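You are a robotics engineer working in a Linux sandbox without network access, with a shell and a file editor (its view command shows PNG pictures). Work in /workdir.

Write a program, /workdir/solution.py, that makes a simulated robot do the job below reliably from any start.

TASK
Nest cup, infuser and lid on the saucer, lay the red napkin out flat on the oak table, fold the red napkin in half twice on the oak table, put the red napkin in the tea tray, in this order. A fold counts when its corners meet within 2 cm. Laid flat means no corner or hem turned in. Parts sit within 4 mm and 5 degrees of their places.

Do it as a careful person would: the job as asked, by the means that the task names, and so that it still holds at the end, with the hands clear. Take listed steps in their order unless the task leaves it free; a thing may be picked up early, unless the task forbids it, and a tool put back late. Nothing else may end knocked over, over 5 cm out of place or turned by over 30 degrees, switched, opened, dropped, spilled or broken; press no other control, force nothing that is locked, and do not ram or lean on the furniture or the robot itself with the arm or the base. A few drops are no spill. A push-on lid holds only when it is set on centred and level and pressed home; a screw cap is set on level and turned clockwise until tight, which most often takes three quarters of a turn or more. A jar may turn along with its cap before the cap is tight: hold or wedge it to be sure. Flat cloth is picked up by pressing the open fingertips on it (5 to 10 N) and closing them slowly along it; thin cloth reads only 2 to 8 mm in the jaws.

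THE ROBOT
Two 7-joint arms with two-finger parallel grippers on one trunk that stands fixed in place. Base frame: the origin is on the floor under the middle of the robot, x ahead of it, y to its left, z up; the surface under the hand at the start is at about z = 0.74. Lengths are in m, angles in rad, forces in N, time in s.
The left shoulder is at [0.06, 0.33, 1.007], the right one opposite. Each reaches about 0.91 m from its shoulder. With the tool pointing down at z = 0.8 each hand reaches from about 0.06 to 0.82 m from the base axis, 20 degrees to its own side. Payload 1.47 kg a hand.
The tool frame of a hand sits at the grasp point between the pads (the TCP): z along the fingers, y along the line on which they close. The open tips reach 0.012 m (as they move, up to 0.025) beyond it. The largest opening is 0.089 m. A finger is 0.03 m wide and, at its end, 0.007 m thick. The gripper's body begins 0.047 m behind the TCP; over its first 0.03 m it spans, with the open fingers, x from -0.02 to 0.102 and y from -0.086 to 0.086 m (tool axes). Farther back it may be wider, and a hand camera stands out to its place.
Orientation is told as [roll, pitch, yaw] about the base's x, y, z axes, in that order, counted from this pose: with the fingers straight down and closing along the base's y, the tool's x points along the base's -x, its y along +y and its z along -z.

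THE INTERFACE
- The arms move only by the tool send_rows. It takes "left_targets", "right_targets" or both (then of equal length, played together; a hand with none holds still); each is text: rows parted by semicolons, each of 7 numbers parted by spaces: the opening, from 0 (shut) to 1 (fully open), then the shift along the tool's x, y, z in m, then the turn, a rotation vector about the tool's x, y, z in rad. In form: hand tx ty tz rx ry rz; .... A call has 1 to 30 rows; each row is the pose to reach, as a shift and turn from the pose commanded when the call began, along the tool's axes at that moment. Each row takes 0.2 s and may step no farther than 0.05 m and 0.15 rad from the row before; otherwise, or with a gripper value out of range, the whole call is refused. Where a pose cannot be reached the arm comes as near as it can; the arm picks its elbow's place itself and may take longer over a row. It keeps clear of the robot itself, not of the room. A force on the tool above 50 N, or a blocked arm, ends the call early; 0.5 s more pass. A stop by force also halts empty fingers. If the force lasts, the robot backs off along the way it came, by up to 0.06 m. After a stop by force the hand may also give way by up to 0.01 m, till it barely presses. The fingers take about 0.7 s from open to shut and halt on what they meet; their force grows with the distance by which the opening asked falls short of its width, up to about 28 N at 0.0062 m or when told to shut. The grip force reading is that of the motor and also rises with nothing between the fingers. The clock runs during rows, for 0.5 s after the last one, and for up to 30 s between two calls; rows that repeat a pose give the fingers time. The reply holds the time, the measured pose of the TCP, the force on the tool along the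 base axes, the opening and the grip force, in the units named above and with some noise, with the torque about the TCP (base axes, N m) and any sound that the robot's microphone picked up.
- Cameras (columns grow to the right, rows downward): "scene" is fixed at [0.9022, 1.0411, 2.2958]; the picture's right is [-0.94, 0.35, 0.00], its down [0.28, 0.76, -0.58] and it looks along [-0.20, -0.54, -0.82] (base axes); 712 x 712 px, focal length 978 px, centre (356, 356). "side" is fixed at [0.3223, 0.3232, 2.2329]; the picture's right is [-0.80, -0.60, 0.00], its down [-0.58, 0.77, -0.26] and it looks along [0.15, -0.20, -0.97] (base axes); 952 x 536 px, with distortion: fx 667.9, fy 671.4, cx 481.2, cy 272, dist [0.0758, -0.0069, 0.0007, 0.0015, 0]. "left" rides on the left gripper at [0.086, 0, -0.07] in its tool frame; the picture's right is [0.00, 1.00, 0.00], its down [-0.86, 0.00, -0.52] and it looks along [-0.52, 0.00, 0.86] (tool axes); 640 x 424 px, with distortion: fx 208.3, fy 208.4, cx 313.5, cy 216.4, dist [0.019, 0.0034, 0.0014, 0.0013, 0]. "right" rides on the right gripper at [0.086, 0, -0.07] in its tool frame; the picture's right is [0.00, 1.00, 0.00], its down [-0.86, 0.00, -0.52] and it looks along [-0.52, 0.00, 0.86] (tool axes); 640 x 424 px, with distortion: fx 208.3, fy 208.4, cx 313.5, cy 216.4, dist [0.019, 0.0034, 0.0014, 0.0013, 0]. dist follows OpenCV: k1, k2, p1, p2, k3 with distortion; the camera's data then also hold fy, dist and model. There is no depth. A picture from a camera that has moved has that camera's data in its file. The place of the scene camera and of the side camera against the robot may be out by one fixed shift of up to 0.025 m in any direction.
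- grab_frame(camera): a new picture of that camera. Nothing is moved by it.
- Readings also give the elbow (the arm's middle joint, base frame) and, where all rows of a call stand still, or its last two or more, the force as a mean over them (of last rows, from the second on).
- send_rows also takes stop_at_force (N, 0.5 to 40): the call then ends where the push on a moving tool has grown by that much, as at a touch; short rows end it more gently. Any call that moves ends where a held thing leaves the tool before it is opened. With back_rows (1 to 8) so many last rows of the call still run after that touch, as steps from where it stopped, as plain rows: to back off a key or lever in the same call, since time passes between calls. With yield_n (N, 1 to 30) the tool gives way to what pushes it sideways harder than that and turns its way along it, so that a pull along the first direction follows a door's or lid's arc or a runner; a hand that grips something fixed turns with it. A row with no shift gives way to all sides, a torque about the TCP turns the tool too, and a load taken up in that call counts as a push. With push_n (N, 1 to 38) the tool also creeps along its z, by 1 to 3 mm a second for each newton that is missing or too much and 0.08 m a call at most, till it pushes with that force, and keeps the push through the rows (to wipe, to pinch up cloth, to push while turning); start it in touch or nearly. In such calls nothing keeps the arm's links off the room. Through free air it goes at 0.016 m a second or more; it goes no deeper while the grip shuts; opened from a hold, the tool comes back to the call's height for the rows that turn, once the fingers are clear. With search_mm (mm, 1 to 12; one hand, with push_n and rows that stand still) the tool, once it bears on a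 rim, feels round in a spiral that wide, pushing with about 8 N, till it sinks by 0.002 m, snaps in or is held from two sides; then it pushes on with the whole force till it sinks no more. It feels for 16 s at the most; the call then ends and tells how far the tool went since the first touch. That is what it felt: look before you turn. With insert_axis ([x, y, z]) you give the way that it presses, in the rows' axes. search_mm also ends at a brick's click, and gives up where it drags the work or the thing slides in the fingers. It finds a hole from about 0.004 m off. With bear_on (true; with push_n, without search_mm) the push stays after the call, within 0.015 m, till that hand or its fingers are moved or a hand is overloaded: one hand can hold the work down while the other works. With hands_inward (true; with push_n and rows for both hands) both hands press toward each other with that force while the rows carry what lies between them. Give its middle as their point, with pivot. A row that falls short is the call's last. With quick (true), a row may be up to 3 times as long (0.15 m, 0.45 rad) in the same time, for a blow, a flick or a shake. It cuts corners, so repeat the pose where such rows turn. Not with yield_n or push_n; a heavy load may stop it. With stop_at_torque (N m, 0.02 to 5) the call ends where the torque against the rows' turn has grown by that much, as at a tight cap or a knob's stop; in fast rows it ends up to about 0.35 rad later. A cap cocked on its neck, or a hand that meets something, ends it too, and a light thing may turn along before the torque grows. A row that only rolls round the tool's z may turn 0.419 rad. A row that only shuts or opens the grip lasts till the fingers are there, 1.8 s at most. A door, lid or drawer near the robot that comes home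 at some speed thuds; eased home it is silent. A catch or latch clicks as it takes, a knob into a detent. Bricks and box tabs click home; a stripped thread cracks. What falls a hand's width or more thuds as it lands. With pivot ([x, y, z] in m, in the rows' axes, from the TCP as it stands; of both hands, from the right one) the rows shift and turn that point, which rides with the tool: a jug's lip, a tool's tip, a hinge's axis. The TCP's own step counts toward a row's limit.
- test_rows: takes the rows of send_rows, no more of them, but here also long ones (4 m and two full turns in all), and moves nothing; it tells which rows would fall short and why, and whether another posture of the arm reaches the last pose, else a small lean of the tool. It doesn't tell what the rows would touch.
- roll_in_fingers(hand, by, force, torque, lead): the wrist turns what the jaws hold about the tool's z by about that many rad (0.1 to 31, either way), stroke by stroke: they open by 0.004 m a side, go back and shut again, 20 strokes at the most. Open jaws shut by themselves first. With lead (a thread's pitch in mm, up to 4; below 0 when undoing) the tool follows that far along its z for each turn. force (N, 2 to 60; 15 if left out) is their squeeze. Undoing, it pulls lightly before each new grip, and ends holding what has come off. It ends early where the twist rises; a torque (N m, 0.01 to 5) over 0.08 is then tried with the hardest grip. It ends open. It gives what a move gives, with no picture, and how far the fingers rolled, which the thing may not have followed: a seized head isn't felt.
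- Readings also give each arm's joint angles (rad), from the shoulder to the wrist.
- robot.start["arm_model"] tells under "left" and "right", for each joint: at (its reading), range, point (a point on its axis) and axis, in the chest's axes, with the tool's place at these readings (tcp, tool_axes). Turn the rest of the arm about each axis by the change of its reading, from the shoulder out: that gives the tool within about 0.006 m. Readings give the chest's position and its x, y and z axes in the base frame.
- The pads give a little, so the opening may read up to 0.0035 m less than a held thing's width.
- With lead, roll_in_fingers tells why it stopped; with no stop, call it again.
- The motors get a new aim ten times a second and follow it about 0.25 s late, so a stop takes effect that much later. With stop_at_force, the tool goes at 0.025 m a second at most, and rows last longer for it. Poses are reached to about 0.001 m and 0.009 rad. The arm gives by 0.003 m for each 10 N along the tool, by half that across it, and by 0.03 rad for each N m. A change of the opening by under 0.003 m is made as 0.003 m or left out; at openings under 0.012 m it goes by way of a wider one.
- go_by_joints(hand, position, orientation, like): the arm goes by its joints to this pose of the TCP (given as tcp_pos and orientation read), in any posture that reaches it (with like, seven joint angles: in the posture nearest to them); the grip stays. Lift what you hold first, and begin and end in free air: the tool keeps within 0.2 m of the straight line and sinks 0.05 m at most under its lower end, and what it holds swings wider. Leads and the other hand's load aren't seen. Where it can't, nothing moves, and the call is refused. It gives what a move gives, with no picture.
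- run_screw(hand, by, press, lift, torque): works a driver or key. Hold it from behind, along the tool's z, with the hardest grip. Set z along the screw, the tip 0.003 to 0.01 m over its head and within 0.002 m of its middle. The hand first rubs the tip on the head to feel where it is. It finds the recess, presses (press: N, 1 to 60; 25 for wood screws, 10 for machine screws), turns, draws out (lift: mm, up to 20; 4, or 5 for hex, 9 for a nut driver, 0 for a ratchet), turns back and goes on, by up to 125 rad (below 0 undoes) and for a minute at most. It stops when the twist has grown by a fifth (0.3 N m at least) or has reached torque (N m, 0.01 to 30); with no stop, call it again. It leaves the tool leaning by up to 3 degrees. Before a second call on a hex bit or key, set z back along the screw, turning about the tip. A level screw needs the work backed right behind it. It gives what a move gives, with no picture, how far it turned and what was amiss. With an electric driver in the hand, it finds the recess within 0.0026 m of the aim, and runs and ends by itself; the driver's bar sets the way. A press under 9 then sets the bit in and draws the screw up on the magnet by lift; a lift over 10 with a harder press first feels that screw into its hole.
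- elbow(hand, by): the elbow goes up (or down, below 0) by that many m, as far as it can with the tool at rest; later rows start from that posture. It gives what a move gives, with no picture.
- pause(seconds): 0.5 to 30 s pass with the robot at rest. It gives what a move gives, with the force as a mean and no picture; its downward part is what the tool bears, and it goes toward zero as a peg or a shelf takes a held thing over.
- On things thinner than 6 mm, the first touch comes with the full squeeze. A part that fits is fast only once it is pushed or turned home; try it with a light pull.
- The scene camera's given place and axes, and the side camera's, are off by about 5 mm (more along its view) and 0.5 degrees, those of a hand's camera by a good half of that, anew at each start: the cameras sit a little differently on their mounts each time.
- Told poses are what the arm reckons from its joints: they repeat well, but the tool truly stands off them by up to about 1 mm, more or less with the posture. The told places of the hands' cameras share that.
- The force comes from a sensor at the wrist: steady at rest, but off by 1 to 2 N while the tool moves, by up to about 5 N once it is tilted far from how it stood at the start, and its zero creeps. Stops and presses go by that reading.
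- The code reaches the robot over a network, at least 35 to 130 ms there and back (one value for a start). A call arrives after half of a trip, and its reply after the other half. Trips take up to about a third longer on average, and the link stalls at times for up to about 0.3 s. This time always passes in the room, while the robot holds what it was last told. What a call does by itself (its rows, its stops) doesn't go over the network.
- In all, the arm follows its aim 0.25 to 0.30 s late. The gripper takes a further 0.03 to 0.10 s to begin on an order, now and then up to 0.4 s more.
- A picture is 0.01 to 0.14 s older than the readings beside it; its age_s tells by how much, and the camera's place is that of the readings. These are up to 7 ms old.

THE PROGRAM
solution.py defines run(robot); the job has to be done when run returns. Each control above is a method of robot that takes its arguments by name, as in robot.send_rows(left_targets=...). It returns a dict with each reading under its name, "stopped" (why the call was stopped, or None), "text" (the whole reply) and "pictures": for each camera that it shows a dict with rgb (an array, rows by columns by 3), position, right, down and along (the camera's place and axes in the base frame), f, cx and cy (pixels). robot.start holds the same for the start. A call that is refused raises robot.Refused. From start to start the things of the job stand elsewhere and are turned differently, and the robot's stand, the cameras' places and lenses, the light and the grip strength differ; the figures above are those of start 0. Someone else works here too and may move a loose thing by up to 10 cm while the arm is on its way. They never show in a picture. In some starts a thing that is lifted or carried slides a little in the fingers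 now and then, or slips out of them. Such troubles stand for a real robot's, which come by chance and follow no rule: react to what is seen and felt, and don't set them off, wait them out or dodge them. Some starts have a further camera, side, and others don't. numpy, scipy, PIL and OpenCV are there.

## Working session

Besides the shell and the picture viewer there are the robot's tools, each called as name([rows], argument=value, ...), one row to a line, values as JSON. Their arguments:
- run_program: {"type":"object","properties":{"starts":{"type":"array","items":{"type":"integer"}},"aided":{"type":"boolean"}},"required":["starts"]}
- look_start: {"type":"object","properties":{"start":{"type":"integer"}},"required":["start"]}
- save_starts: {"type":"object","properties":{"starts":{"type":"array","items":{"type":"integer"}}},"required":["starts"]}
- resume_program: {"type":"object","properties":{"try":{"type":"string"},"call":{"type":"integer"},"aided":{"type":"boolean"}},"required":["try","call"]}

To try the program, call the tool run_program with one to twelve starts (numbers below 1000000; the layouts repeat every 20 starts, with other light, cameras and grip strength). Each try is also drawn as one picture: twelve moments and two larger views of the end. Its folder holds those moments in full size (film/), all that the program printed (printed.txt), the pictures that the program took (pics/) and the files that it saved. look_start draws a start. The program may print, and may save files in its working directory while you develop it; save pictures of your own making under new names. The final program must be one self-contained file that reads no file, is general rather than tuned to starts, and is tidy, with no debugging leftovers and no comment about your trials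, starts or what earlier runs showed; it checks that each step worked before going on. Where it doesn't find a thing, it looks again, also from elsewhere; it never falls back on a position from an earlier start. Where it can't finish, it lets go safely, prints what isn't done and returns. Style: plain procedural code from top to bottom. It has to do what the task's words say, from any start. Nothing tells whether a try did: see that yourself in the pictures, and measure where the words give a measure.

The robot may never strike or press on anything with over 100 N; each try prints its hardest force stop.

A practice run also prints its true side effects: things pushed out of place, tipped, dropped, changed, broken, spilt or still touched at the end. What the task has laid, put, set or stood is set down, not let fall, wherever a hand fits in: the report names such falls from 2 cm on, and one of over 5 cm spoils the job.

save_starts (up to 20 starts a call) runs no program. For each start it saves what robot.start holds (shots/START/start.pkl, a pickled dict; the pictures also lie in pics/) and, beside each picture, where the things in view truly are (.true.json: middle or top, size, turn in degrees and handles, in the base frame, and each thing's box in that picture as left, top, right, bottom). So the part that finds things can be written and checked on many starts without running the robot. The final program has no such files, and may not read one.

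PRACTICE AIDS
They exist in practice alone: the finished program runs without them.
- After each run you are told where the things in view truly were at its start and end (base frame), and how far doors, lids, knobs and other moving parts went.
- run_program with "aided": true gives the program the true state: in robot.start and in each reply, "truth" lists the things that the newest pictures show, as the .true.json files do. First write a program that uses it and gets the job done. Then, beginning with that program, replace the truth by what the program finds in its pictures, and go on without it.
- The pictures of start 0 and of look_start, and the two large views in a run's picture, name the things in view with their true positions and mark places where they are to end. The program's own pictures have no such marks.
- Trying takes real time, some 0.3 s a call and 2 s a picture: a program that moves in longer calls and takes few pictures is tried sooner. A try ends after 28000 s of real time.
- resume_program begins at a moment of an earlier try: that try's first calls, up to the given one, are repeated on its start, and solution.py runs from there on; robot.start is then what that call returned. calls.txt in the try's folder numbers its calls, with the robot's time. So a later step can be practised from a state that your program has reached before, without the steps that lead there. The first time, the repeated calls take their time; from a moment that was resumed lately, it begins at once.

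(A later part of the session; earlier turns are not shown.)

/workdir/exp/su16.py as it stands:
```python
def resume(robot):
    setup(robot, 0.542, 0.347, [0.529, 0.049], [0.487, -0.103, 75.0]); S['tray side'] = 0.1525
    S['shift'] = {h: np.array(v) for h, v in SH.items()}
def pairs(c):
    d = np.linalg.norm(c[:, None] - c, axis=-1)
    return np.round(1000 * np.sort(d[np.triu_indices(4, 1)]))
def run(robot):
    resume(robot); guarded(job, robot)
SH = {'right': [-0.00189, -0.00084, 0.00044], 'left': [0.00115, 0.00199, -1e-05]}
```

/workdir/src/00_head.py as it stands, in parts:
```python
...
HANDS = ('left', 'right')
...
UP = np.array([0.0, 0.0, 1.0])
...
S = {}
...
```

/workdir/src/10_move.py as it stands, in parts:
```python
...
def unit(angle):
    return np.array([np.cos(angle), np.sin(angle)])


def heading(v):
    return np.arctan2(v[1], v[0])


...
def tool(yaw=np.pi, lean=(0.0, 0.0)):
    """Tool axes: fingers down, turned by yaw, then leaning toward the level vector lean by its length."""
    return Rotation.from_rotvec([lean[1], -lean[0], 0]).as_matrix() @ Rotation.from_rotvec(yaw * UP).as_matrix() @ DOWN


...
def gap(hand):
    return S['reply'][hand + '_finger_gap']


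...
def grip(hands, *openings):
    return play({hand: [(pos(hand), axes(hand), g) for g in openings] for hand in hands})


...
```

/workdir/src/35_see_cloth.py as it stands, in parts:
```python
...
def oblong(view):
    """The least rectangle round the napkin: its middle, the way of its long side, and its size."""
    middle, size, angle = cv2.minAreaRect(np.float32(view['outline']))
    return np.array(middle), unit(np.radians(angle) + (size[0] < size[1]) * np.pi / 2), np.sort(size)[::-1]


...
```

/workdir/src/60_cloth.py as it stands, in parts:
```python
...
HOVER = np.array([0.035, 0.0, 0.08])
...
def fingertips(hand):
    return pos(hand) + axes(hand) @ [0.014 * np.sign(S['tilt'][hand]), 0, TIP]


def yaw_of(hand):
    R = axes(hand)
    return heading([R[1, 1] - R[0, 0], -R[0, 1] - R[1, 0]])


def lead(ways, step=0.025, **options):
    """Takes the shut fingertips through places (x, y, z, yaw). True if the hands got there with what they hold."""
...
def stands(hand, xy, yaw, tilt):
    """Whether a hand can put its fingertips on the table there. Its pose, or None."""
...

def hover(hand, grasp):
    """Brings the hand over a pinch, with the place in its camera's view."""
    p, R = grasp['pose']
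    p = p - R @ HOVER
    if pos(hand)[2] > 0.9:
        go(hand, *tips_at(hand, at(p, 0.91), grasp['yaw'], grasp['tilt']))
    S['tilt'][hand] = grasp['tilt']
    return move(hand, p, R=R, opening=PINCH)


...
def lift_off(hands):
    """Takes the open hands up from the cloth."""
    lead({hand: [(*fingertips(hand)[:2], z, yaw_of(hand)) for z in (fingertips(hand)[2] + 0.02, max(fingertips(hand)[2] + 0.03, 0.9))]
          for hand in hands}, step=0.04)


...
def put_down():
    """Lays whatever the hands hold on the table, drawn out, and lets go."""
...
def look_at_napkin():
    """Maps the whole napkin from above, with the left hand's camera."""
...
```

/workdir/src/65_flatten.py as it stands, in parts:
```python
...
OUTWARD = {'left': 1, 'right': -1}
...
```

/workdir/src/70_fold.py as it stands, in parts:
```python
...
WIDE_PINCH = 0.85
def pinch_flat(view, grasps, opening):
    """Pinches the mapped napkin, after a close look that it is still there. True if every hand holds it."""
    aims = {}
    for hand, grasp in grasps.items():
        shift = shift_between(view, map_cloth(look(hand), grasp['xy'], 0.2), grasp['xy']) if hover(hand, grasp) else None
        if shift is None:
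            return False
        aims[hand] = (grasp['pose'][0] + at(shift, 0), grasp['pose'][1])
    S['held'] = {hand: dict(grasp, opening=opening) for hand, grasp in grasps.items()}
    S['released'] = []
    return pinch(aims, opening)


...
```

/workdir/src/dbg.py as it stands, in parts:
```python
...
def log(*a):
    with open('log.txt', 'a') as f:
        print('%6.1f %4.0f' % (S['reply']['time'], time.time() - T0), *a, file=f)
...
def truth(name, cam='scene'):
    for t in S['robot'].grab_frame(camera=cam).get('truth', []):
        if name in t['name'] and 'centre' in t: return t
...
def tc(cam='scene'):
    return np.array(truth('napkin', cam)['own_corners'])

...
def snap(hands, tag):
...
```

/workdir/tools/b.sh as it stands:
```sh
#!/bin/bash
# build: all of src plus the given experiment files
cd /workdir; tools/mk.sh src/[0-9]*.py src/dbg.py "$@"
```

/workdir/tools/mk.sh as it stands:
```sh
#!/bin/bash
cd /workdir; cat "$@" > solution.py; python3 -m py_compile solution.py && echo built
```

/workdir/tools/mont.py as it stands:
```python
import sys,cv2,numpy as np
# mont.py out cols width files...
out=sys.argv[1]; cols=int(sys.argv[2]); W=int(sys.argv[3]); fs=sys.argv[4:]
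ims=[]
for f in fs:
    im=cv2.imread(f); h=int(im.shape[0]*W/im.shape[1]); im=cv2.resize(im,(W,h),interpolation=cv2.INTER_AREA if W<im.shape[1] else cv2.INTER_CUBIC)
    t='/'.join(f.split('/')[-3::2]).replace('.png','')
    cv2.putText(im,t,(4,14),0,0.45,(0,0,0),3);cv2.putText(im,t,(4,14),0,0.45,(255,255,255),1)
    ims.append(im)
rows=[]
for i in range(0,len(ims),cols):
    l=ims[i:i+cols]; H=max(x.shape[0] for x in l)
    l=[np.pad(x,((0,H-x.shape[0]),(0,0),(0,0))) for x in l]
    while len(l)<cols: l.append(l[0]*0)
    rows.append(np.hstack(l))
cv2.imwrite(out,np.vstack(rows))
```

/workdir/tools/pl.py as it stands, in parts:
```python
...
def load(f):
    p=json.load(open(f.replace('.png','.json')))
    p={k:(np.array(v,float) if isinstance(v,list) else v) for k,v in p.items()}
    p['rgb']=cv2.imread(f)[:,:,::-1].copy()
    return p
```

```bash
cd /workdir; python -c "
import pickle
s=pickle.load(open('shots/0/start.pkl','rb'))
for h in ('left','right'):
    m=s['arm_model'][h]
    print(h,[ (j['range']) for j in m['joints']] if 'joints' in m else m)
" | cut -c1-900; cat runs/073_start16/log.txt | tail -12 | cut -c1-220; cat src/55_tea.py
```

```text
left {'at': [-0.48538, 0.40579, 0.81263, 1.59733, -0.30473, 1.27043, -2.76338], 'range': [[-3.05433, 3.05433], [-2.02458, 2.05949], [-3.05433, 3.05433], [-0.05236, 3.15905], [-3.05433, 3.05433], [-1.65806, 3.10669], [-3.05433, 3.05433]], 'point': [[0.06, 0.33, 0.0], [0.06, 0.33, 0.0], [0.1623, 0.384, 0.2692], [0.2094, 0.3657, 0.255], [0.5424, 0.2586, 0.2243], [0.5424, 0.2586, 0.2243], [0.6131, 0.2306, 0.1273]], 'axis': [[0.0, 0.0, -1.0], [-0.4665, 0.8845, 0.0], [-0.3492, -0.1842, -0.9188], [0.2693, 0.9194, -0.2866], [-0.888, 0.3523, 0.2956], [0.3688, 0.9295, 0.0], [-0.0002, 0.0001, 1.0]], 'slides': [False, False, False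, False, False, False, False], 'tcp': [0.6131, 0.2306, -0.0225], 'tool_axes': [[-1.0, -0.0005, -0.0002], [-0.0005, 1.0, -0.0001], [0.0002, -0.0001, -1.0]]}
right {'at': [1.27845, -0.75538, -0.73129, 2.21325, -0.477, 1.5427, -2.42758], 'range': [[-3.05433, 3.05433], [-2.02458, 2.05949], [-3.05433, 3.05433], [-0.05236, 3.15905], [-3.05433, 3.05433], [-1.65806, 3.10669], [-3.05433, 3.05433]], 'point': [[0.06, -0.33, 0.0], [0.06, -0.33, 0.0], [0.0021, -0.5223, 0.2133], [0.0439, -0.5052, 0.2401], [0.3273, -0.3066, 0.2995], [0.3273, -0.3066, 0.2995], [0.3849, -0.2569, 0.2025]], 'axis': [[0.0, 0.0, 1.0], [-0.9576, 0.2882, 0.0], [-0.1976, -0.6565, 0.728], [-0.5726, 0.6801, 0.4579], [0.7554, 0.6546, -0.0277], [-0.6549, 0.7557, -0.0012], [0.0011, -0.0007, -1.0]], 'slides': [False, False, False, False, False, False, False], 'tcp': [0.385, -0.257, 0.0527], 'tool_axes': [[-1.0, -0.0001, -0.0011], [-0.0001, 1.0, -0.0007], [0.0011, -0.0007, -1.0]]}
 156.2  348    TRUE  napkin {'centre': [0.471, 0.35, 0.741], 'top_z': 0.749, 'own_corners': [[0.639, 0.519, 0.743], [0.64, 0.182, 0.741], [0.31, 0.183, 0.749], [0.302, 0.515, 0.741]], 'lies_open': 1.0}
 156.2  348    flat? [0.3293 0.3343 0.335  0.3298] area 0.1114 out -0.0037 0.0042 [0.92, 0.97, 0.98, 0.97]
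 156.2  348 [(np.float64(4.7149608604590725), 0), (np.float64(4.7149608604590725), 0)]
 160.1  353    shift [-1. -2.] likeness 0.98 overlap 0.99
 165.0  360    shift [-0. -4.] likeness 0.99 overlap 0.98
 179.5  408    pinched [0.0021, 0.0021]
 192.0  471 [  4.  10. 333. 333. 337. 337.]
 207.3  517    TRUE  napkin {'centre': [0.482, 0.282, 0.741], 'top_z': 0.75, 'own_corners': [[0.613, 0.415, 0.741], [0.297, 0.298, 0.741], [0.298, 0.291, 0.75], [0.609, 0.415, 0.741]], 'lies_open': 0.51}
 207.3  519 (array([0.4816, 0.2811]), array([0.9386, 0.345 ]), array([0.3409, 0.1684])) [  4.  11. 333. 335. 337. 339.] [0.613 0.415 0.741 0.297 0.298 0.741 0.298 0.291 0.75  0.609 0.415 0.741]
# ---------------------------------------------------------------- nesting the tea things

HEIGHT = {'saucer': 0.012, 'cup': 0.075, 'infuser': 0.063, 'lid': 0.031}
NESTED_FOOT = {'saucer': TRAY_FLOOR, 'cup': 0.7497, 'infuser': 0.7726, 'lid': 0.8287}
# For each thing: the width that is gripped, the opening to come with, and the fingertips' height over its foot.
GRASP = {'cup': (0.057, 0.9, 0.050), 'infuser': (0.057, 0.9, 0.054), 'lid': (0.017, 0.5, 0.021)}


def find_in_tray(name):
    """Looks over the tray, from one place after another, till the thing shows standing. Its middle, or None."""
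    for view in TRAY_VIEWS:
        go('right', np.array(view), tool())
        pic = look('right')
        S['places'] = {other: find_round(pic, other, S['tray'], 0.36, TRAY_FLOOR, 0.002) for other in HEIGHT}
        log('find', name, S['places'][name])  # dbg
        if S['places'][name][1] > 0.45:
            return S['places'][name][0]


def find_near(pic, name, xy, foot, reach):
    """A thing's middle from close by, or None."""
    xy, score = find_round(pic, name, xy, reach, foot, 0.0015)
    if score > 0.3:
        xy, score = find_round(pic, name, xy, 0.005, foot, 0.0006)
    log('   near', name, xy, '%.2f' % score)  # dbg
    return xy if score > 0.3 else None


def free_yaw(name, xy):
    """The hand's turn that leaves the open fingers the most room."""
    others = [p for other, (p, score) in S['places'].items()
              if other not in (name, 'saucer') and score > 0.45 and np.linalg.norm(p - xy) > 0.04]

    def merit(yaw):
        fingers = [xy + side * 0.045 * unit(yaw + np.pi / 2) for side in (-1, 1)]
        room = min([np.linalg.norm(f - p) for f in fingers for p in others] + [0.08])
        return room - 0.005 * abs(yaw - np.pi)

    return max(np.pi + np.linspace(-1.4, 1.4, 15), key=merit)


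def pick(name, xy, foot):
    """Grips a tea thing from above and lifts it a little. True if it is in the hand."""
    width, opening, tips = GRASP[name]
    yaw = free_yaw(name, xy)
    R, z = tool(yaw), foot + tips + tip_reach(width / WIDEST)
    hover = max(foot + HEIGHT[name], TRAY_FLOOR + HEIGHT['cup']) + 0.05
    go('right', at(xy, max(hover, 0.93)), R)
    move('right', at(xy + 0.02 * unit(yaw), hover), opening=opening)
    for _ in range(4):
        seen = find_near(look('right'), name, xy, foot, 0.13)
        if seen is None:
            return False
        moved, xy = np.linalg.norm(seen - xy), seen
        if moved < 0.012:
            break
        move('right', at(xy + 0.02 * unit(yaw), hover))
    move('right', at(xy, hover), at(xy, foot + HEIGHT[name] + 0.04))
    clear = move('right', at(xy, z), step=0.005, stop_at_force=4)
    seen = find_near(look('right'), name, xy, foot, 0.03) if clear else None
    if seen is None or np.linalg.norm(seen - xy) > 0.008:
        move('right', at(xy, hover))
        return False
    if np.linalg.norm(seen - xy) > 0.001:
        move('right', at(seen, z))
    touch = width / WIDEST
    grip(['right'], touch + 0.1, touch + 0.04, touch - 0.02, 0.0)
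    log('gripped', name, gap('right'))  # dbg
    if abs(gap('right') - width) < 0.007 and move('right', pos('right') + 0.02 * UP, step=0.01):
        return True
    grip(['right'], opening)
    move('right', at(pos('right'), hover))
    return False


def find_held(pic, name, foot):
    """Where the held thing's foot is, counted from the TCP, or None."""
    xy = find_near(pic, name, pos('right'), foot, 0.015)
    if xy is None:
        return None
    ray = (xy - pic['position'][:2]) / (foot + CIRCLES[name][0][1] - pic['position'][2])
    tries = [(*find_round(pic, name, xy + ray * dz, 0.002, foot + dz, 0.0006), dz) for dz in np.arange(-0.012, 0.0041, 0.001)]
    xy, score, dz = max(tries, key=lambda t: t[1])
    log('   held', name, (xy - pos('right')[:2]) * 1000, 'dz %.0f' % (dz * 1000), '%.2f' % score)  # dbg
    return at(xy, foot + dz) - pos('right')


def set_on(name, base, correction):
    """Sets the held thing on its base and lets go. False if it left the hand before."""
    width, opening, tips = GRASP[name]
    held = -(tips + tip_reach(width / WIDEST)) * UP
    rim = NESTED_FOOT[base] + HEIGHT[base]
    back = -axes('right')[:2, 0] * 0.055
    carry = max(rim, TRAY_FLOOR + HEIGHT['cup']) + 0.015 - held[2]
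    for _ in range(4):
        move('right', at(pos('right'), carry), at(S['stack'] + back, carry), at(S['stack'] + back, rim + 0.03 - held[2]), step=0.025)
        if gap('right') < width - 0.007:
            return False
        pic = look('right')
        seen = find_near(pic, base, S['stack'], NESTED_FOOT[base], 0.13)
        if seen is None:
            move('right', at(S['stack'] + back, carry + 0.08))
            seen = find_near(look('right'), base, S['stack'], NESTED_FOOT[base], 0.13)
        if seen is None:
            continue
        moved, S['stack'] = np.linalg.norm(seen - S['stack']), seen
        if moved > 0.012:
            continue
        seen = find_held(pic, name, (pos('right') + held)[2])
        held = held if seen is None else seen
        aim = S['stack'] + correction
        move('right', at(aim, rim + 0.03) - held, at(aim, rim + 0.006) - held, step=0.015)
        move('right', at(aim, NESTED_FOOT[name] - 0.012) - held, step=0.004, stop_at_force=4)
        high = (pos('right') + held)[2] - NESTED_FOOT[name]
        log('down', name, 'high %.4f' % high, S['reply']['right_wrist_force'], gap('right'))  # dbg
        if gap('right') < width - 0.007:
            return False
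        if high < 0.006:
            touch = width / WIDEST
            grip(['right'], touch - 0.02, touch + 0.04, touch + 0.1, opening)
            move('right', pos('right') + 0.05 * UP, step=0.015)
            return True
    raise Failed('the %s does not go on the %s' % (name, base))


def nest(name, base):
    """Puts one tea thing on another, and looks from above whether it sits centred."""
    xy, foot, correction = find_in_tray(name), TRAY_FLOOR, np.zeros(2)
    for _ in range(7):
        if xy is None:
            raise Failed('the %s is not found standing' % name)
        if pick(name, xy, foot):
            set_on(name, base, correction)
        move('right', at(pos('right'), 0.93), at(S['stack'] - axes('right')[:2, 0] * 0.06, 0.93), opening=1.0)
        xy, foot = find_near(look('right'), name, S['stack'], NESTED_FOOT[name], 0.012), NESTED_FOOT[name]
        true_log(name, 'right')  # dbg
        if xy is None:
            xy, foot = find_in_tray(name), TRAY_FLOOR
        elif np.linalg.norm(xy - S['stack']) > 0.0022:
            correction = correction + 0.7 * (S['stack'] - xy)
        else:
            return
    raise Failed('the %s does not sit centred on the %s' % (name, base))


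def nest_tea():
    S['stack'] = find_in_tray('saucer')
    if S['stack'] is None:
        raise Failed('the saucer is not found')
    nest('cup', 'saucer')
    nest('infuser', 'cup')
    nest('lid', 'infuser')
    park('right')
```

```bash
cd /workdir; cat > exp/k6.py <<'EOF'
def fold2(view, tilt=0.0, op=WIDE_PINCH, inset=0.017):
    middle, along, size = oblong(view)
    across = along[::-1] * [-1, 1]
    across = across * np.sign(across[1])
    half = size[1] / 2 - inset
    grasps = {}
    for hand in HANDS:
        xy = middle + OUTWARD[hand] * half * across
        yaw = heading(-OUTWARD[hand] * across)
        grasps[hand] = dict(xy=xy, yaw=yaw, tilt=tilt, pose=stands(hand, xy, yaw, tilt))
    log(grasps)
    assert pinch_flat(view, grasps, op)
    snap(HANDS, 'pinch')
    yr = max(S['tray side'] + 0.04, 0.0)
    a = 0.2
    def places(*steps):
        return {hand: [(*(np.array([x, yr]) + (hand == 'left') * 2 * half * unit(np.pi / 2 + a)), z, -OUTWARD[hand] * np.pi / 2 + a) for x, z in steps] for hand in HANDS}
    for hand in HANDS: S['held'][hand]['flap'] = np.sign(tool(-OUTWARD[hand] * np.pi / 2)[0, 1])
    lead({hand: [(*fingertips(hand)[:2], 0.92, grasp['yaw'])] for hand, grasp in grasps.items()})
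    lead(places((0.21, 0.92)), hold=2)
    log('hang', pairs(tc()), S['reply']['right_joint angles'])
    a = 0.1
    lead(places((0.21, 0.85), (0.28, 0.825), (0.42, 0.776)))
    log(pairs(tc()))
    lead(places((0.42, 0.746), (0.45, 0.745)), step=0.008)
    log(pairs(tc()))
    put_down()
def job(robot):
    S['napkin'] = np.array([0.47, 0.3]); S['snap'] = 1
    view = look_at_napkin()
    fold2(view)
    S['napkin'] = np.array([0.42, 0.28])
    view = look_at_napkin(); c = tc(); log(oblong(view), pairs(c), c.ravel())
EOF
tools/b.sh exp/su16.py exp/k6.py
```

```text
built
```

resume_program(try="073_start16", call=123, aided=true)

```text
start 16: the program ran to its end; ended at 220 s after 10 calls; force stops 0; side effects: none; picture: runs/074_start16/film.png
truly, at the start (base frame, m): green cup middle [0.439, -0.069, 0.783], turned 75.0 degrees; steel infuser middle [0.545, -0.098, 0.777], turned 75.0 degrees; green lid middle [0.466, -0.18, 0.761], turned 75.0 degrees; red napkin middle [0.625, 0.385, 0.756], its own corners [[0.659, 0.438, 0.74], [0.722, 0.393, 0.747], [0.698, 0.253, 0.741], [0.494, 0.433, 0.741]], 34% lying open; oak table top [0.624, -0.085, 0.74], turned 90.0 degrees; tea tray top [0.487, -0.103, 0.746], turned -105.0 degrees; tea tray middle [0.487, -0.103, 0.751], turned -105.0 degrees; saucer middle [0.529, 0.049, 0.752], turned 75.0 degrees
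truly, at the end (base frame, m): green cup middle [0.439, -0.069, 0.783], turned 75.0 degrees; steel infuser middle [0.545, -0.098, 0.777], turned 75.0 degrees; green lid middle [0.466, -0.18, 0.761], turned 75.0 degrees; red napkin middle [0.482, 0.282, 0.741], its own corners [[0.613, 0.415, 0.741], [0.297, 0.298, 0.741], [0.298, 0.291, 0.75], [0.609, 0.415, 0.741]], 51% lying open; oak table top [0.624, -0.085, 0.74], turned 90.0 degrees; tea tray top [0.487, -0.103, 0.746], turned -105.0 degrees; saucer middle [0.529, 0.049, 0.752], turned 75.0 degrees; tea tray middle [0.487, -0.103, 0.751], turned -105.0 degrees
CRASH AssertionError()
```

```bash
cd /workdir; cat runs/074_start16/log.txt | cut -c1-700 | tail -22; cat runs/074_start16/calls.txt | tail -11
```

```text
 210.2  165    TRUE  napkin {'centre': [0.482, 0.282, 0.741], 'top_z': 0.75, 'own_corners': [[0.613, 0.415, 0.741], [0.297, 0.298, 0.741], [0.298, 0.291, 0.75], [0.609, 0.415, 0.741]], 'lies_open': 0.51}
 210.2  165 {'left': {'xy': array([0.4586, 0.344 ]), 'yaw': np.float64(-1.2160908333136244), 'tilt': 0.0, 'pose': (array([0.4586, 0.344 , 0.7654]), array([[-0.3473,  0.9377,  0.    ],
       [ 0.9377,  0.3473,  0.    ],
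       [ 0.    ,  0.    , -1.    ]]))}, 'right': {'xy': array([0.5053, 0.2178]), 'yaw': np.float64(1.925501820276169), 'tilt': 0.0, 'pose': (array([0.5053, 0.2178, 0.7654]), array([[ 0.3473, -0.9377,  0.    ],
       [-0.9377, -0.3473,  0.    ],
       [ 0.    ,  0.    , -1.    ]]))}}
 214.8  171    shift [-0. -3.] likeness 0.99 overlap 0.98
 214.8  172    jump refused right [0.4908 0.2474 0.9367] 1.925501820276169 it found no way there; nothing moved
 219.2  177    stop: out of reach {'right': array([0.4906, 0.2244, 0.9397])}
 220.0  177    stop: out of reach {'right': array([0.4908, 0.2239, 0.9396])}
 220.0  177 Traceback (most recent call last):
  File "solution.py", line 1180, in guarded
    return f(*a)
  File "solution.py", line 1234, in job
    fold2(view)
    ~~~~~^^^^^^
  File "solution.py", line 1215, in fold2
    assert pinch_flat(view, grasps, op)
           ~~~~~~~~~~^^^^^^^^^^^^^^^^^^
AssertionError

122 207.6 s grab_frame
123 207.7 s grab_frame
124 209.4 s go_by_joints
125 210.2 s send_rows
126 210.3 s grab_frame
127 210.6 s grab_frame
128 213.6 s go_by_joints
129 214.8 s send_rows
130 214.9 s grab_frame
131 219.2 s send_rows
132 220.0 s send_rows
```

```bash
cd /workdir; python - <<'EOF'
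import re
p='src/60_cloth.py'; s=open(p).read()
s=s.replace('''def hover(hand, grasp):
    """Brings the hand over a pinch, with the place in its camera's view."""
    p, R = grasp['pose']
    p = p - R @ HOVER
''','''def hover(hand, grasp, back=HOVER):
    """Brings the hand over a pinch, with the place in its camera's view."""
    p, R = grasp['pose']
    p = p - R @ back
''')
open(p,'w').write(s)
p='src/70_fold.py'; s=open(p).read()
s=s.replace("if hover(hand, grasp) else None","if hover(hand, grasp, HOVER * UP) else None")
open(p,'w').write(s)
EOF
sed -i 's/    log(grasps)//' exp/k6.py; tools/b.sh exp/su16.py exp/k6.py
```

```text
built
```

resume_program(try="073_start16", call=123, aided=true)

```text
start 16: the program ran to its end; ended at 260 s after 36 calls; force stops 0; side effects: none; picture: runs/075_start16/film.png
truly, at the start (base frame, m): green cup middle [0.439, -0.069, 0.783], turned 75.0 degrees; steel infuser middle [0.545, -0.098, 0.777], turned 75.0 degrees; green lid middle [0.466, -0.18, 0.761], turned 75.0 degrees; red napkin middle [0.625, 0.385, 0.756], its own corners [[0.659, 0.438, 0.74], [0.722, 0.393, 0.747], [0.698, 0.253, 0.741], [0.494, 0.433, 0.741]], 34% lying open; oak table top [0.624, -0.085, 0.74], turned 90.0 degrees; tea tray top [0.487, -0.103, 0.746], turned -105.0 degrees; tea tray middle [0.487, -0.103, 0.751], turned -105.0 degrees; saucer middle [0.529, 0.049, 0.752], turned 75.0 degrees
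truly, at the end (base frame, m): green cup middle [0.439, -0.069, 0.783], turned 75.0 degrees; steel infuser middle [0.545, -0.098, 0.777], turned 75.0 degrees; green lid middle [0.466, -0.18, 0.761], turned 75.0 degrees; red napkin middle [0.399, 0.254, 0.747], its own corners [[0.297, 0.307, 0.741], [0.306, 0.323, 0.741], [0.309, 0.319, 0.753], [0.337, 0.329, 0.741]], 25% lying open; oak table top [0.624, -0.085, 0.74], turned 90.0 degrees; tea tray top [0.487, -0.103, 0.746], turned -105.0 degrees; tea tray middle [0.487, -0.103, 0.751], turned -105.0 degrees; saucer middle [0.529, 0.049, 0.752], turned 75.0 degrees
```

```bash
cd /workdir; cat runs/075_start16/log.txt | cut -c1-260 | tail -22
```

```text
 210.2    6    TRUE  napkin {'centre': [0.482, 0.282, 0.741], 'top_z': 0.75, 'own_corners': [[0.613, 0.415, 0.741], [0.297, 0.298, 0.741], [0.298, 0.291, 0.75], [0.609, 0.415, 0.741]], 'lies_open': 0.51}
 214.7   11    shift [-1. -3.] likeness 0.99 overlap 0.98
 220.2   18    shift [-0. -2.] likeness 0.99 overlap 0.97
 229.9   64    pinched [0.0031, 0.0029]
 235.8  106 hang [16. 21. 24. 28. 39. 42.] [1.253, 0.26, 0.042, 1.773, -0.012, 1.103, 2.67]
 239.4  135 [14. 16. 19. 20. 23. 33.]
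 241.8  152 [14. 18. 21. 28. 31. 44.]
 259.3  214    TRUE  napkin {'centre': [0.399, 0.254, 0.747], 'top_z': 0.777, 'own_corners': [[0.297, 0.307, 0.741], [0.306, 0.323, 0.741], [0.309, 0.319, 0.753], [0.337, 0.329, 0.741]], 'lies_open': 0.25}
 259.3  215 (array([0.3959, 0.2518]), array([-0.1493,  0.9888]), array([0.1756, 0.1755])) [13. 18. 21. 32. 32. 46.] [0.297 0.307 0.741 0.306 0.323 0.741 0.309 0.319 0.753 0.337 0.329 0.741]
```

```bash
cd /workdir; ls runs/075_start16/ runs/075_start16/film; python tools/mont.py view/m.png 3 420 runs/075_start16/f00*.png runs/075_start16/v02.jpg
```

```text
runs/075_start16/:
calls.txt
f001_pinch.png
f002_pinch.png
f003_down.png
f004_down.png
f005_open.png
f006_open.png
film
film.png
log.txt
pics
printed.txt
shots.txt
solution.py
v01.jpg
v02.jpg

runs/075_start16/film:
00_208s.png
01_208s.png
02_211s.png
03_222s.png
04_236s.png
05_236s.png
06_239s.png
07_242s.png
08_257s.png
09_260s.png
10_260s.png
11_260s.png
```

View /workdir/view/m.png

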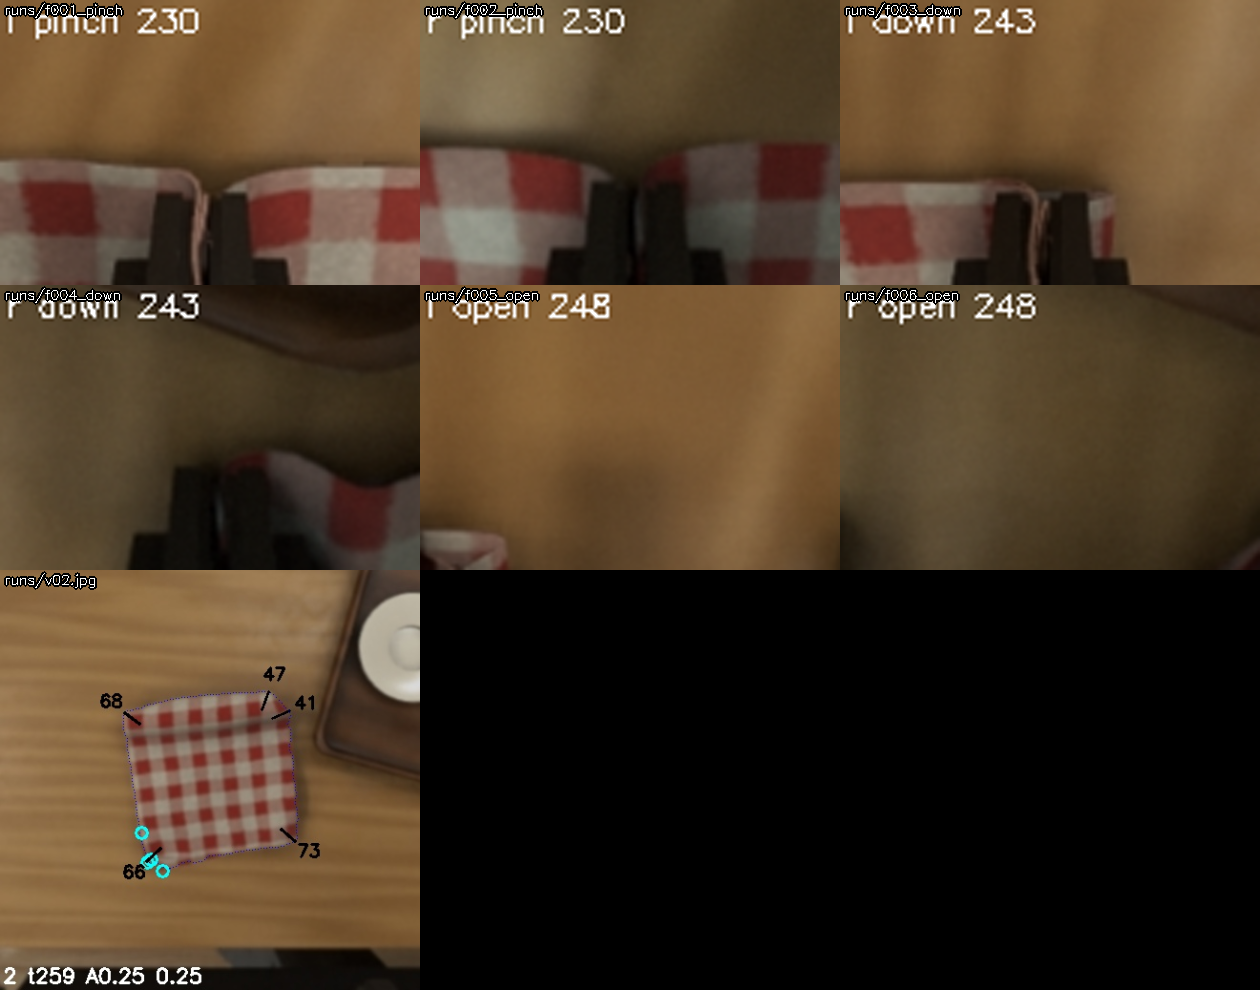

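```bash
cd /workdir; cat exp/k3.py exp/k4.py; for r in 061 062 063 064 065 066 067 068 069 070 071; do d=$(ls -d runs/${r}_*); echo "== $d"; grep -vE "TRUE|shift|flat\?" $d/log.txt | cut -c13-170 | head -8; done
```

```text
def trial(opening, push, slow, dx=0.0, dy=0.0, hand='left'):
    c0 = tc(); mid = c0[:, :2].mean(0) + [0.083 + dx, dy]
    p, R = stands(hand, mid, np.pi, 0)
    go(hand, p + 0.04 * UP, R)
    rise = (tip_reach(opening) - TIP + 0.003) * UP
    travel({hand: [(p + rise + 0.02 * UP, R), (p + rise, R)]}, step=0.02, opening=opening)
    play({hand: [(pos(hand), axes(hand), opening)] * 5}, push_n=push)
    first = list(np.repeat(opening - 0.036 * np.arange(1, 6), 3)) if slow else []
    o = first[-1] - 0.06 if slow else opening
    openings = first + list(np.linspace(o, 0.1, round((o - 0.1) / 0.06) + 1)) + [0, 0]
    play({hand: [(pos(hand), axes(hand), g) for g in openings]}, push_n=push)
    c = tc(); g = gap(hand)
    lead({hand: [(*fingertips(hand)[:2], 0.92, yaw_of(hand))]}, hold=2)
    snap([hand], '%.2f_%d' % (opening, slow))
    c1 = tc()
    log(opening, push, slow, dx, dy, 'gap', g, 'gather', np.round(np.abs(c - c0)[:, 1] * 1000), 'hang', pairs(c1), c1.ravel())
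    return mid
def job(robot):
    S['snap'] = True
    go('left', np.array([0.4, 0.13, 0.92]), tool())
    trial(*TRIALS[ticket(NAME)])
NAME = 'k3a'
TRIALS = [(0.85, 7, 1, -0.004), (0.85, 7, 0, -0.025), (0.85, 7, 1, -0.022, 0.002), (0.78, 7, 1, -0.012, -0.002)]
def job(robot):
    hand = 'left'; yaw = yaw_of(hand) - np.pi / 2; y = 0.0108
    def note(tag): c = tc(); log(tag, gap(hand), pairs(c), c.ravel()); look(hand)
    lead({hand: [(*fingertips(hand)[:2], 0.92, yaw_of(hand))]}); note('up')
    lead({hand: [(0.19, y, 0.93, yaw)]}, hold=2); note('edge')
    for x, z in ((0.19, 0.85), (0.28, 0.825), (0.33, 0.81), (0.38, 0.795), (0.44, 0.776)):
        lead({hand: [(x, y, z, yaw)]}); note(x)
== runs/061_start10
   pinched [0.0029]
after pinch [ 0.315  0.262  0.742  0.316  0.265  0.741  0.319 -0.006  0.741  0.317 -0.003  0.744]
hang [2. 3. 4. 6. 8. 9.] [0.318 0.13  0.785 0.318 0.127 0.782 0.317 0.125 0.784 0.316 0.121 0.787]
hang [4. 5. 5. 6. 8. 9.]
laid [1. 3. 3. 4. 4. 5.]
[1. 2. 3. 3. 4. 5.] [0.335 0.05  0.743 0.334 0.052 0.742 0.338 0.05  0.741 0.337 0.051 0.741]
== runs/062_start10
(array([0.393 , 0.1295]), array([0., 1.]), array([0.337, 0.17 ]))
   pinched [0.0053]
(array([0.4196, 0.0174]), array([0.1191, 0.9929]), array([0.1809, 0.1717])) [ 2.  4.  5. 24. 26. 27.] [0.367 0.114 0.741 0.344 0.099 0.741 0.345 0.101 0.741 0
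   carry right [0.9877 0.1564] [ 0.4659 -0.291 ] 0.07 4.592960187090359 0 0.2765084259738204
   pinched [0.0064]
hang [ 4. 16. 20. 21. 23. 27.]
[ 3.  4.  5. 24. 24. 27.] [ 0.394 -0.22   0.747  0.384 -0.245  0.749  0.386 -0.243  0.749  0.386 -0.242  0.753]
== runs/063_start10
0.85 7 0.06 0.0 0.0 f 8.4 dz 0.0079 gap 0.0029 gather [36. 36. 32. 33.] dx [1. 0. 5. 5.] after [ 1. -2.  0. -2.  2.  1.  2.  1.]
   stop: stopped in row 1 (left hand): the held thing left the tool; the comman {'left': array([0.3979, 0.1281, 0.7822])}
0.85 12 0.06 0.0 0.0 f 11.5 dz 0.0086 gap 0.0079 gather [35. 35. 28. 28.] dx [4. 4. 7. 6.] after [ 2. -5.  1. -5.  5.  1.  5.  1.]
0.7 7 0.06 0.0 0.0 f 7.8 dz 0.0040 gap 0.0029 gather [28. 28. 26. 26.] dx [3. 3. 5. 5.] after [ 2. -6.  1. -6.  6. -1.  7. -1.]
   stop: stopped in row 1 (left hand): the held thing left the tool; the comman {'left': array([0.4005, 0.1251, 0.7828])}
0.7 12 0.06 0.0 0.0 f 11.5 dz 0.0047 gap 0.0029 gather [26. 26. 25. 25.] dx [12. 12.  5.  4.] after [ 10. -13.  10. -13.   7.   6.   8.   6.]
0.55 12 0.06 0.0 0.0 f 14.7 dz 0.0019 gap 0.0029 gather [23. 22. 18. 17.] dx [5. 4. 7. 6.] after [ 10. -33.   9. -32.  15.  22.  15.  22.]
0.85 4 0.06 0.0 0.0 f 4.5 dz 0.0084 gap 0.0141 gather [29. 28. 25. 25.] dx [7. 8. 7. 7.] after [  8. -51.   7. -50.   9.  40.   9.  40.]
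== runs/064_start10
0.0053 -3.1410050000120835 [0.3943 0.1284 0.7745] [ 0.314  0.26   0.742  0.314  0.262  0.741  0.317 -0.008  0.741  0.315 -0.005  0.744]
[ 0.31   0.283  0.742  0.31   0.286  0.741  0.314 -0.029  0.741  0.312 -0.026  0.744]
   pinched [0.0079]
[ 0.315  0.263  0.742  0.315  0.266  0.741  0.32  -0.008  0.741  0.317 -0.004  0.744]
== runs/065_start10
0.6 7 0.06 0 0.1 f 6.1 dz 0.0025 gap 0.0035 gather [11. 12. 14. 14.] dx [7. 6. 4. 3.] after [ 2.  1.  0.  0.  3. 14.  3. 14.]
0.6 7 0.06 -0.004 -0.097 f 7.1 dz 0.0021 gap 0.0033 gather [6. 5. 9. 7.] dx [-1.  0.  5.  7.] after [ 1. -4.  0. -5.  5.  9.  5.  7.]
0.7 7 0.06 0 0.048 f 6.6 dz 0.0046 gap 0.0123 gather [13. 11. 13. 18.] dx [6. 5. 3. 3.] after [ 5.  2.  5.  2.  8. 18.  8. 19.]
0.5 7 0.06 0 -0.05 f 6.6 dz 0.0013 gap 0.002 gather [11.  6.  2.  7.] dx [0. 0. 2. 4.] after [ 5. -9.  5. -4. 11. 10. 11. 19.]
0.65 7 0.06 -0.004 0.0 f 5.7 dz 0.0033 gap 0.0024 gather [17. 13. 11. 17.] dx [ 5.  5.  1. -2.] after [  9. -14.  11.  -6.  14.   5.  10.  18.]
== runs/066_start10
0.0053 [0.4695 0.0107 0.7711] [0.366 0.113 0.741 0.343 0.099 0.741 0.344 0.1   0.741 0.347 0.102 0.744]
[ 2.  5.  6. 24. 26. 28.] [0.366 0.114 0.741 0.342 0.099 0.741 0.343 0.101 0.741 0.346 0.102 0.745]
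== runs/067_start10
up 0.0053 [ 2. 14. 16. 25. 31. 33.] [0.304 0.137 0.799 0.326 0.123 0.779 0.324 0.122 0.78  0.317 0.117 0.791]
edge 0.0053 [ 4. 16. 19. 29. 35. 39.] [0.202 0.102 0.809 0.181 0.077 0.788 0.182 0.081 0.789 0.177 0.09  0.801]
0.19 0.0053 [ 5. 15. 19. 30. 36. 40.] [0.204 0.102 0.73  0.182 0.077 0.708 0.183 0.081 0.71  0.178 0.09  0.721]
0.28 0.0053 [ 4. 12. 15. 20. 28. 30.] [0.258 0.102 0.707 0.256 0.082 0.685 0.253 0.083 0.687 0.248 0.089 0.696]
0.33 0.0053 [ 2.  9. 10. 21. 26. 28.] [0.253 0.103 0.725 0.246 0.085 0.705 0.246 0.087 0.706 0.242 0.09  0.713]
0.38 0.0053 [ 2.  6.  8. 21. 25. 27.] [0.294 0.106 0.741 0.272 0.09  0.741 0.273 0.092 0.741 0.277 0.095 0.745]
0.44 0.0053 [ 1.  6.  8. 21. 26. 27.] [0.341 0.105 0.741 0.319 0.089 0.741 0.32  0.09  0.741 0.324 0.093 0.745]
== runs/068_start10
0.85 7 1 -0.004 0 gap 0.0084 gather [69. 69.  1.  1.] dx [2. 1. 0. 0.] after [ -4. -23.  -4. -24.  -1.  -4.  -1.  -4.]
0.85 7 -1 -0.004 0.085 gap 0.0112 gather [22. 16. 43. 51.] dx [15. 10. 10.  8.] after [  0. -11.  -1. -15.   9.  39.   7.  47.]
0.85 7 1 -0.02 -0.085 gap 0.0029 gather [14. 12. 12. 13.] dx [-1. -1.  4. 10.] after [ -1. -24.  -2. -27.  10.  33.   8.  42.]
Traceback (most recent call last):
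tion.py", line 1182, in guarded
(*a)
tion.py", line 1224, in job
 TRIALS: trial(*a)
== runs/069_start10
0.85 7 1 -0.004 0.0 gap 0.0077 gather [41. 37. 31. 32.] hang [20. 25. 36. 44. 55. 78.] [0.307 0.105 0.82  0.35  0.114 0.756 0.323 0.11  0.779 0.313 0.105 0.79
== runs/070_start10
0.85 7 0 -0.025 0.0 gap 0.0029 gather [36. 37. 36. 36.] hang [ 4.  5.  6. 12. 13. 15.] [0.318 0.121 0.786 0.318 0.12  0.781 0.314 0.119 0.782 0.308 0.113 0.79
== runs/071_start10
0.85 7 1 -0.022 0.002 gap 0.0029 gather [37. 37. 36. 37.] hang [12. 26. 31. 42. 62. 64.] [0.322 0.142 0.784 0.359 0.126 0.771 0.3   0.133 0.794 0.302 0.121 0.
```

```bash
cd /workdir; ls runs/075_start16/pics | tail -30; python -c "
from PIL import Image
im=Image.open('runs/075_start16/film/04_236s.png'); print(im.size)"
```

```text
157_scene.json
157_scene.png
160_left.json
160_left.png
163_right.json
163_right.png
169_left.json
169_left.png
170_right.json
170_right.png
174_scene.json
174_scene.png
176_scene.json
176_scene.png
178_scene.json
178_scene.png
180_left.json
180_left.png
181_right.json
181_right.png
183_left.json
183_left.png
184_right.json
184_right.png
190_left.json
190_left.png
191_scene.json
191_scene.png
192_scene.json
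192_scene.png
(640, 400)
```

View /workdir/runs/075_start16/film/04_236s.png

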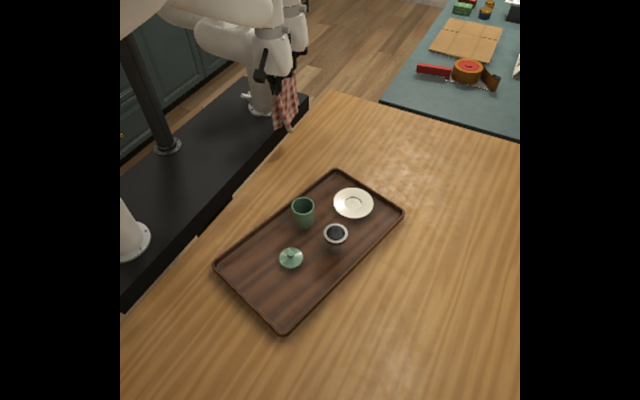

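```bash
cd /workdir; sed -n 124,150p runs/075_start16/calls.txt | tr '\n' ';'; cat > exp/k7.py <<'EOF'
def note(tag):
    c = tc(); log(tag, gap('left'), gap('right'), pairs(c), np.round((c - fingertips('left')) * 1000).astype(int).tolist()); snap(HANDS, tag)
def job(robot):
    S['snap'] = 1
    note('pinch')
    for z in (0.78, 0.82, 0.86, 0.92):
        lead({hand: [(*fingertips(hand)[:2], z, yaw_of(hand))] for hand in HANDS}); note('%.2f' % z)
    robot.pause(seconds=3); note('wait')
EOF
tools/b.sh exp/su16.py exp/k7.py
```

```text
124 209.4 s go_by_joints;125 210.2 s send_rows;126 210.3 s grab_frame;127 210.6 s grab_frame;128 213.4 s go_by_joints;129 214.7 s send_rows;130 214.8 s grab_frame;131 218.1 s go_by_joints;132 220.2 s send_rows;133 220.3 s grab_frame;134 222.0 s send_rows;135 224.2 s send_rows;136 228.6 s send_rows;137 229.9 s send_rows;138 230.0 s grab_frame;139 230.1 s grab_frame;140 232.4 s send_rows;141 235.8 s send_rows;142 235.9 s grab_frame;143 239.4 s send_rows;144 239.5 s grab_frame;145 241.8 s send_rows;146 241.9 s grab_frame;147 242.9 s send_rows;148 243.0 s grab_frame;149 243.2 s grab_frame;150 247.8 s send_rows;built
```

resume_program(try="075_start16", call=136, aided=true)

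```text
start 16: the program ran to its end; ended at 239 s after 23 calls; force stops 0; side effects: napkin is still touched; picture: runs/076_start16/film.png
truly, at the start (base frame, m): green cup middle [0.439, -0.069, 0.783], turned 75.0 degrees; steel infuser middle [0.545, -0.098, 0.777], turned 75.0 degrees; green lid middle [0.466, -0.18, 0.761], turned 75.0 degrees; red napkin middle [0.625, 0.385, 0.756], its own corners [[0.659, 0.438, 0.74], [0.722, 0.393, 0.747], [0.698, 0.253, 0.741], [0.494, 0.433, 0.741]], 34% lying open; oak table top [0.624, -0.085, 0.74], turned 90.0 degrees; tea tray top [0.487, -0.103, 0.746], turned -105.0 degrees; tea tray middle [0.487, -0.103, 0.751], turned -105.0 degrees; saucer middle [0.529, 0.049, 0.752], turned 75.0 degrees
truly, at the end (base frame, m): green cup middle [0.439, -0.069, 0.783], turned 75.0 degrees; steel infuser middle [0.545, -0.098, 0.777], turned 75.0 degrees; green lid middle [0.466, -0.18, 0.761], turned 75.0 degrees; red napkin middle [0.48, 0.28, 0.863], its own corners [[0.471, 0.352, 0.769], [0.449, 0.35, 0.786], [0.435, 0.343, 0.791], [0.472, 0.357, 0.789]], 7% lying open; oak table top [0.624, -0.085, 0.74], turned 90.0 degrees; tea tray top [0.487, -0.103, 0.746], turned -105.0 degrees; saucer middle [0.529, 0.049, 0.752], turned 75.0 degrees; tea tray middle [0.487, -0.103, 0.751], turned -105.0 degrees
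```

```bash
cd /workdir; cat runs/076_start16/log.txt | cut -c1-260 | tail -22; python tools/mont.py view/m.png 4 300 runs/076_start16/f0*.png
```

```text
 228.6   51 pinch 0.0031 0.0029 [ 10.  18. 261. 261. 277. 277.] [[136, 59, -1], [-127, -29, -1], [-125, -34, 7], [118, 60, 0]]
 230.0   62 0.78 0.0031 0.0029 [ 11.  18. 245. 246. 262. 263.] [[130, 57, -36], [-120, -26, -36], [-117, -31, -27], [112, 57, -35]]
 231.4   75 0.82 0.0031 0.0029 [ 10.  20. 178. 178. 196. 197.] [[99, 46, -79], [-88, -14, -79], [-86, -20, -71], [79, 47, -79]]
 232.8   85 0.86 0.0031 0.0029 [  8.  20.  79.  84.  98. 103.] [[53, 31, -119], [-41, 2, -119], [-44, -4, -115], [33, 30, -118]]
 234.7   97 0.92 0.0031 0.0029 [17. 21. 26. 29. 42. 45.] [[10, 10, -150], [-13, 8, -133], [-27, 0, -127], [12, 15, -130]]
 234.7  116 wait 0.0031 0.0029 [17. 21. 24. 28. 40. 43.] [[14, 11, -151], [-8, 10, -134], [-22, 2, -129], [15, 16, -131]]
```

View /workdir/view/m.png

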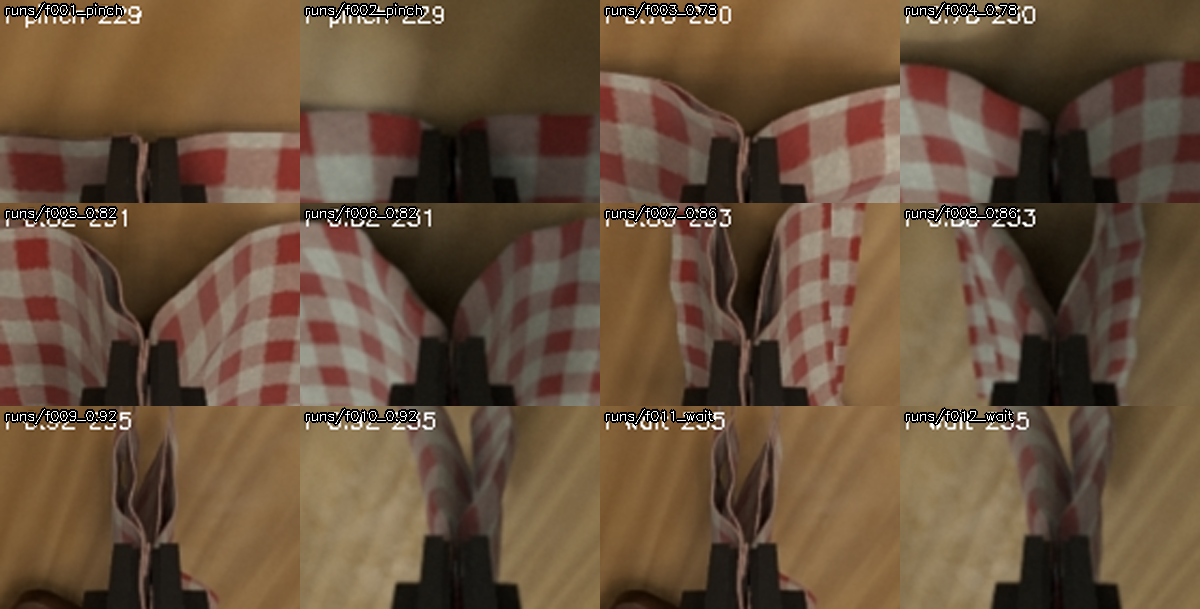

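```bash
cd /workdir; cat > exp/k8.py <<'EOF'
def note(tag, pics=True):
    t = truth('napkin'); c = np.array(t['own_corners'])
    log(tag, gap('left'), gap('right'), pairs(c), np.round((c - fingertips('left')) * 1000).astype(int).tolist(), t['top_z'])
    if pics: snap(HANDS[:1], tag)
def job(robot):
    S['snap'] = 1
    half = np.linalg.norm(fingertips('left') - fingertips('right')) / 2
    yr = max(S['tray side'] + 0.04, 0.0)
    a = 0.15
    def places(*steps):
        return {hand: [(*(np.array([0.2, yr]) + s * unit(a * 0) + (hand == 'left') * 2 * half * unit(np.pi / 2 + a)), z, -OUTWARD[hand] * np.pi / 2 + a) for s, z in steps] for hand in HANDS}
    lead({hand: [(*fingertips(hand)[:2], 0.92, yaw_of(hand))] for hand in HANDS})
    lead(places((0, 0.92)), hold=2)
    a = 0.0
    lead(places((0, 0.85), (0.08, 0.825), (0.2, 0.785)))
    note('a')
    lead(places((0.25, 0.762), (0.29, 0.749)), step=0.012)
    note('b')
    grip(HANDS, 0.15, 0.15)
    note('c')
    lead(places((0.31, 0.75), (0.34, 0.752)), step=0.008)
    note('d')
    lift_off(HANDS)
    S['napkin'] = np.array([0.44, 0.28])
    view = look_at_napkin(); note('end', False); log(oblong(view))
EOF
tools/b.sh exp/su16.py exp/k8.py
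```

```text
built
```

resume_program(try="075_start16", call=136, aided=true)

```text
start 16: the program ran to its end; ended at 256 s after 21 calls; force stops 0; side effects: none; picture: runs/077_start16/film.png
truly, at the start (base frame, m): green cup middle [0.439, -0.069, 0.783], turned 75.0 degrees; steel infuser middle [0.545, -0.098, 0.777], turned 75.0 degrees; green lid middle [0.466, -0.18, 0.761], turned 75.0 degrees; red napkin middle [0.625, 0.385, 0.756], its own corners [[0.659, 0.438, 0.74], [0.722, 0.393, 0.747], [0.698, 0.253, 0.741], [0.494, 0.433, 0.741]], 34% lying open; oak table top [0.624, -0.085, 0.74], turned 90.0 degrees; tea tray top [0.487, -0.103, 0.746], turned -105.0 degrees; tea tray middle [0.487, -0.103, 0.751], turned -105.0 degrees; saucer middle [0.529, 0.049, 0.752], turned 75.0 degrees
truly, at the end (base frame, m): green cup middle [0.439, -0.069, 0.783], turned 75.0 degrees; steel infuser middle [0.545, -0.098, 0.777], turned 75.0 degrees; green lid middle [0.466, -0.18, 0.761], turned 75.0 degrees; red napkin middle [0.56, 0.165, 0.76], its own corners [[0.496, 0.23, 0.741], [0.518, 0.243, 0.741], [0.52, 0.239, 0.742], [0.547, 0.22, 0.74]], 15% lying open; oak table top [0.624, -0.085, 0.74], turned 90.0 degrees; tea tray top [0.487, -0.103, 0.746], turned -105.0 degrees; tea tray middle [0.487, -0.103, 0.751], turned -105.0 degrees; saucer middle [0.529, 0.049, 0.752], turned 75.0 degrees
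```

```bash
cd /workdir; grep -v TRUE runs/077_start16/log.txt | cut -c1-260 | tail -22; python tools/mont.py view/m.png 5 250 runs/077_start16/f0*.png runs/077_start16/v01.jpg
```

```text
 239.4   87 a 0.0031 0.0029 [13. 19. 23. 39. 40. 52.] [[-131, 2, -45], [-115, 13, -45], [-113, 9, -33], [-80, -7, -46]] 0.818
 242.3  106 b 0.0031 0.0029 [13. 20. 22. 38. 40. 51.] [[-148, 9, -9], [-131, 20, -9], [-130, 15, 3], [-98, -2, -10]] 0.782
 244.0  117 c 0.0133 0.0127 [13. 19. 23. 38. 40. 51.] [[-150, 6, -8], [-134, 17, -8], [-132, 13, 4], [-100, -4, -9]] 0.781
 246.7  129 d 0.0133 0.0127 [13. 25. 27. 36. 38. 51.] [[-159, 1, -10], [-139, 16, -11], [-137, 12, 1], [-109, -7, -12]] 0.78
 255.8  149 end 0.0133 0.0127 [ 5. 26. 26. 33. 37. 52.] [[119, -50, -328], [141, -37, -328], [143, -41, -327], [170, -60, -329]] 0.83
 255.8  149 (array([0.5637, 0.1399]), array([0.0116, 0.9999]), array([0.2073, 0.1401]))
```

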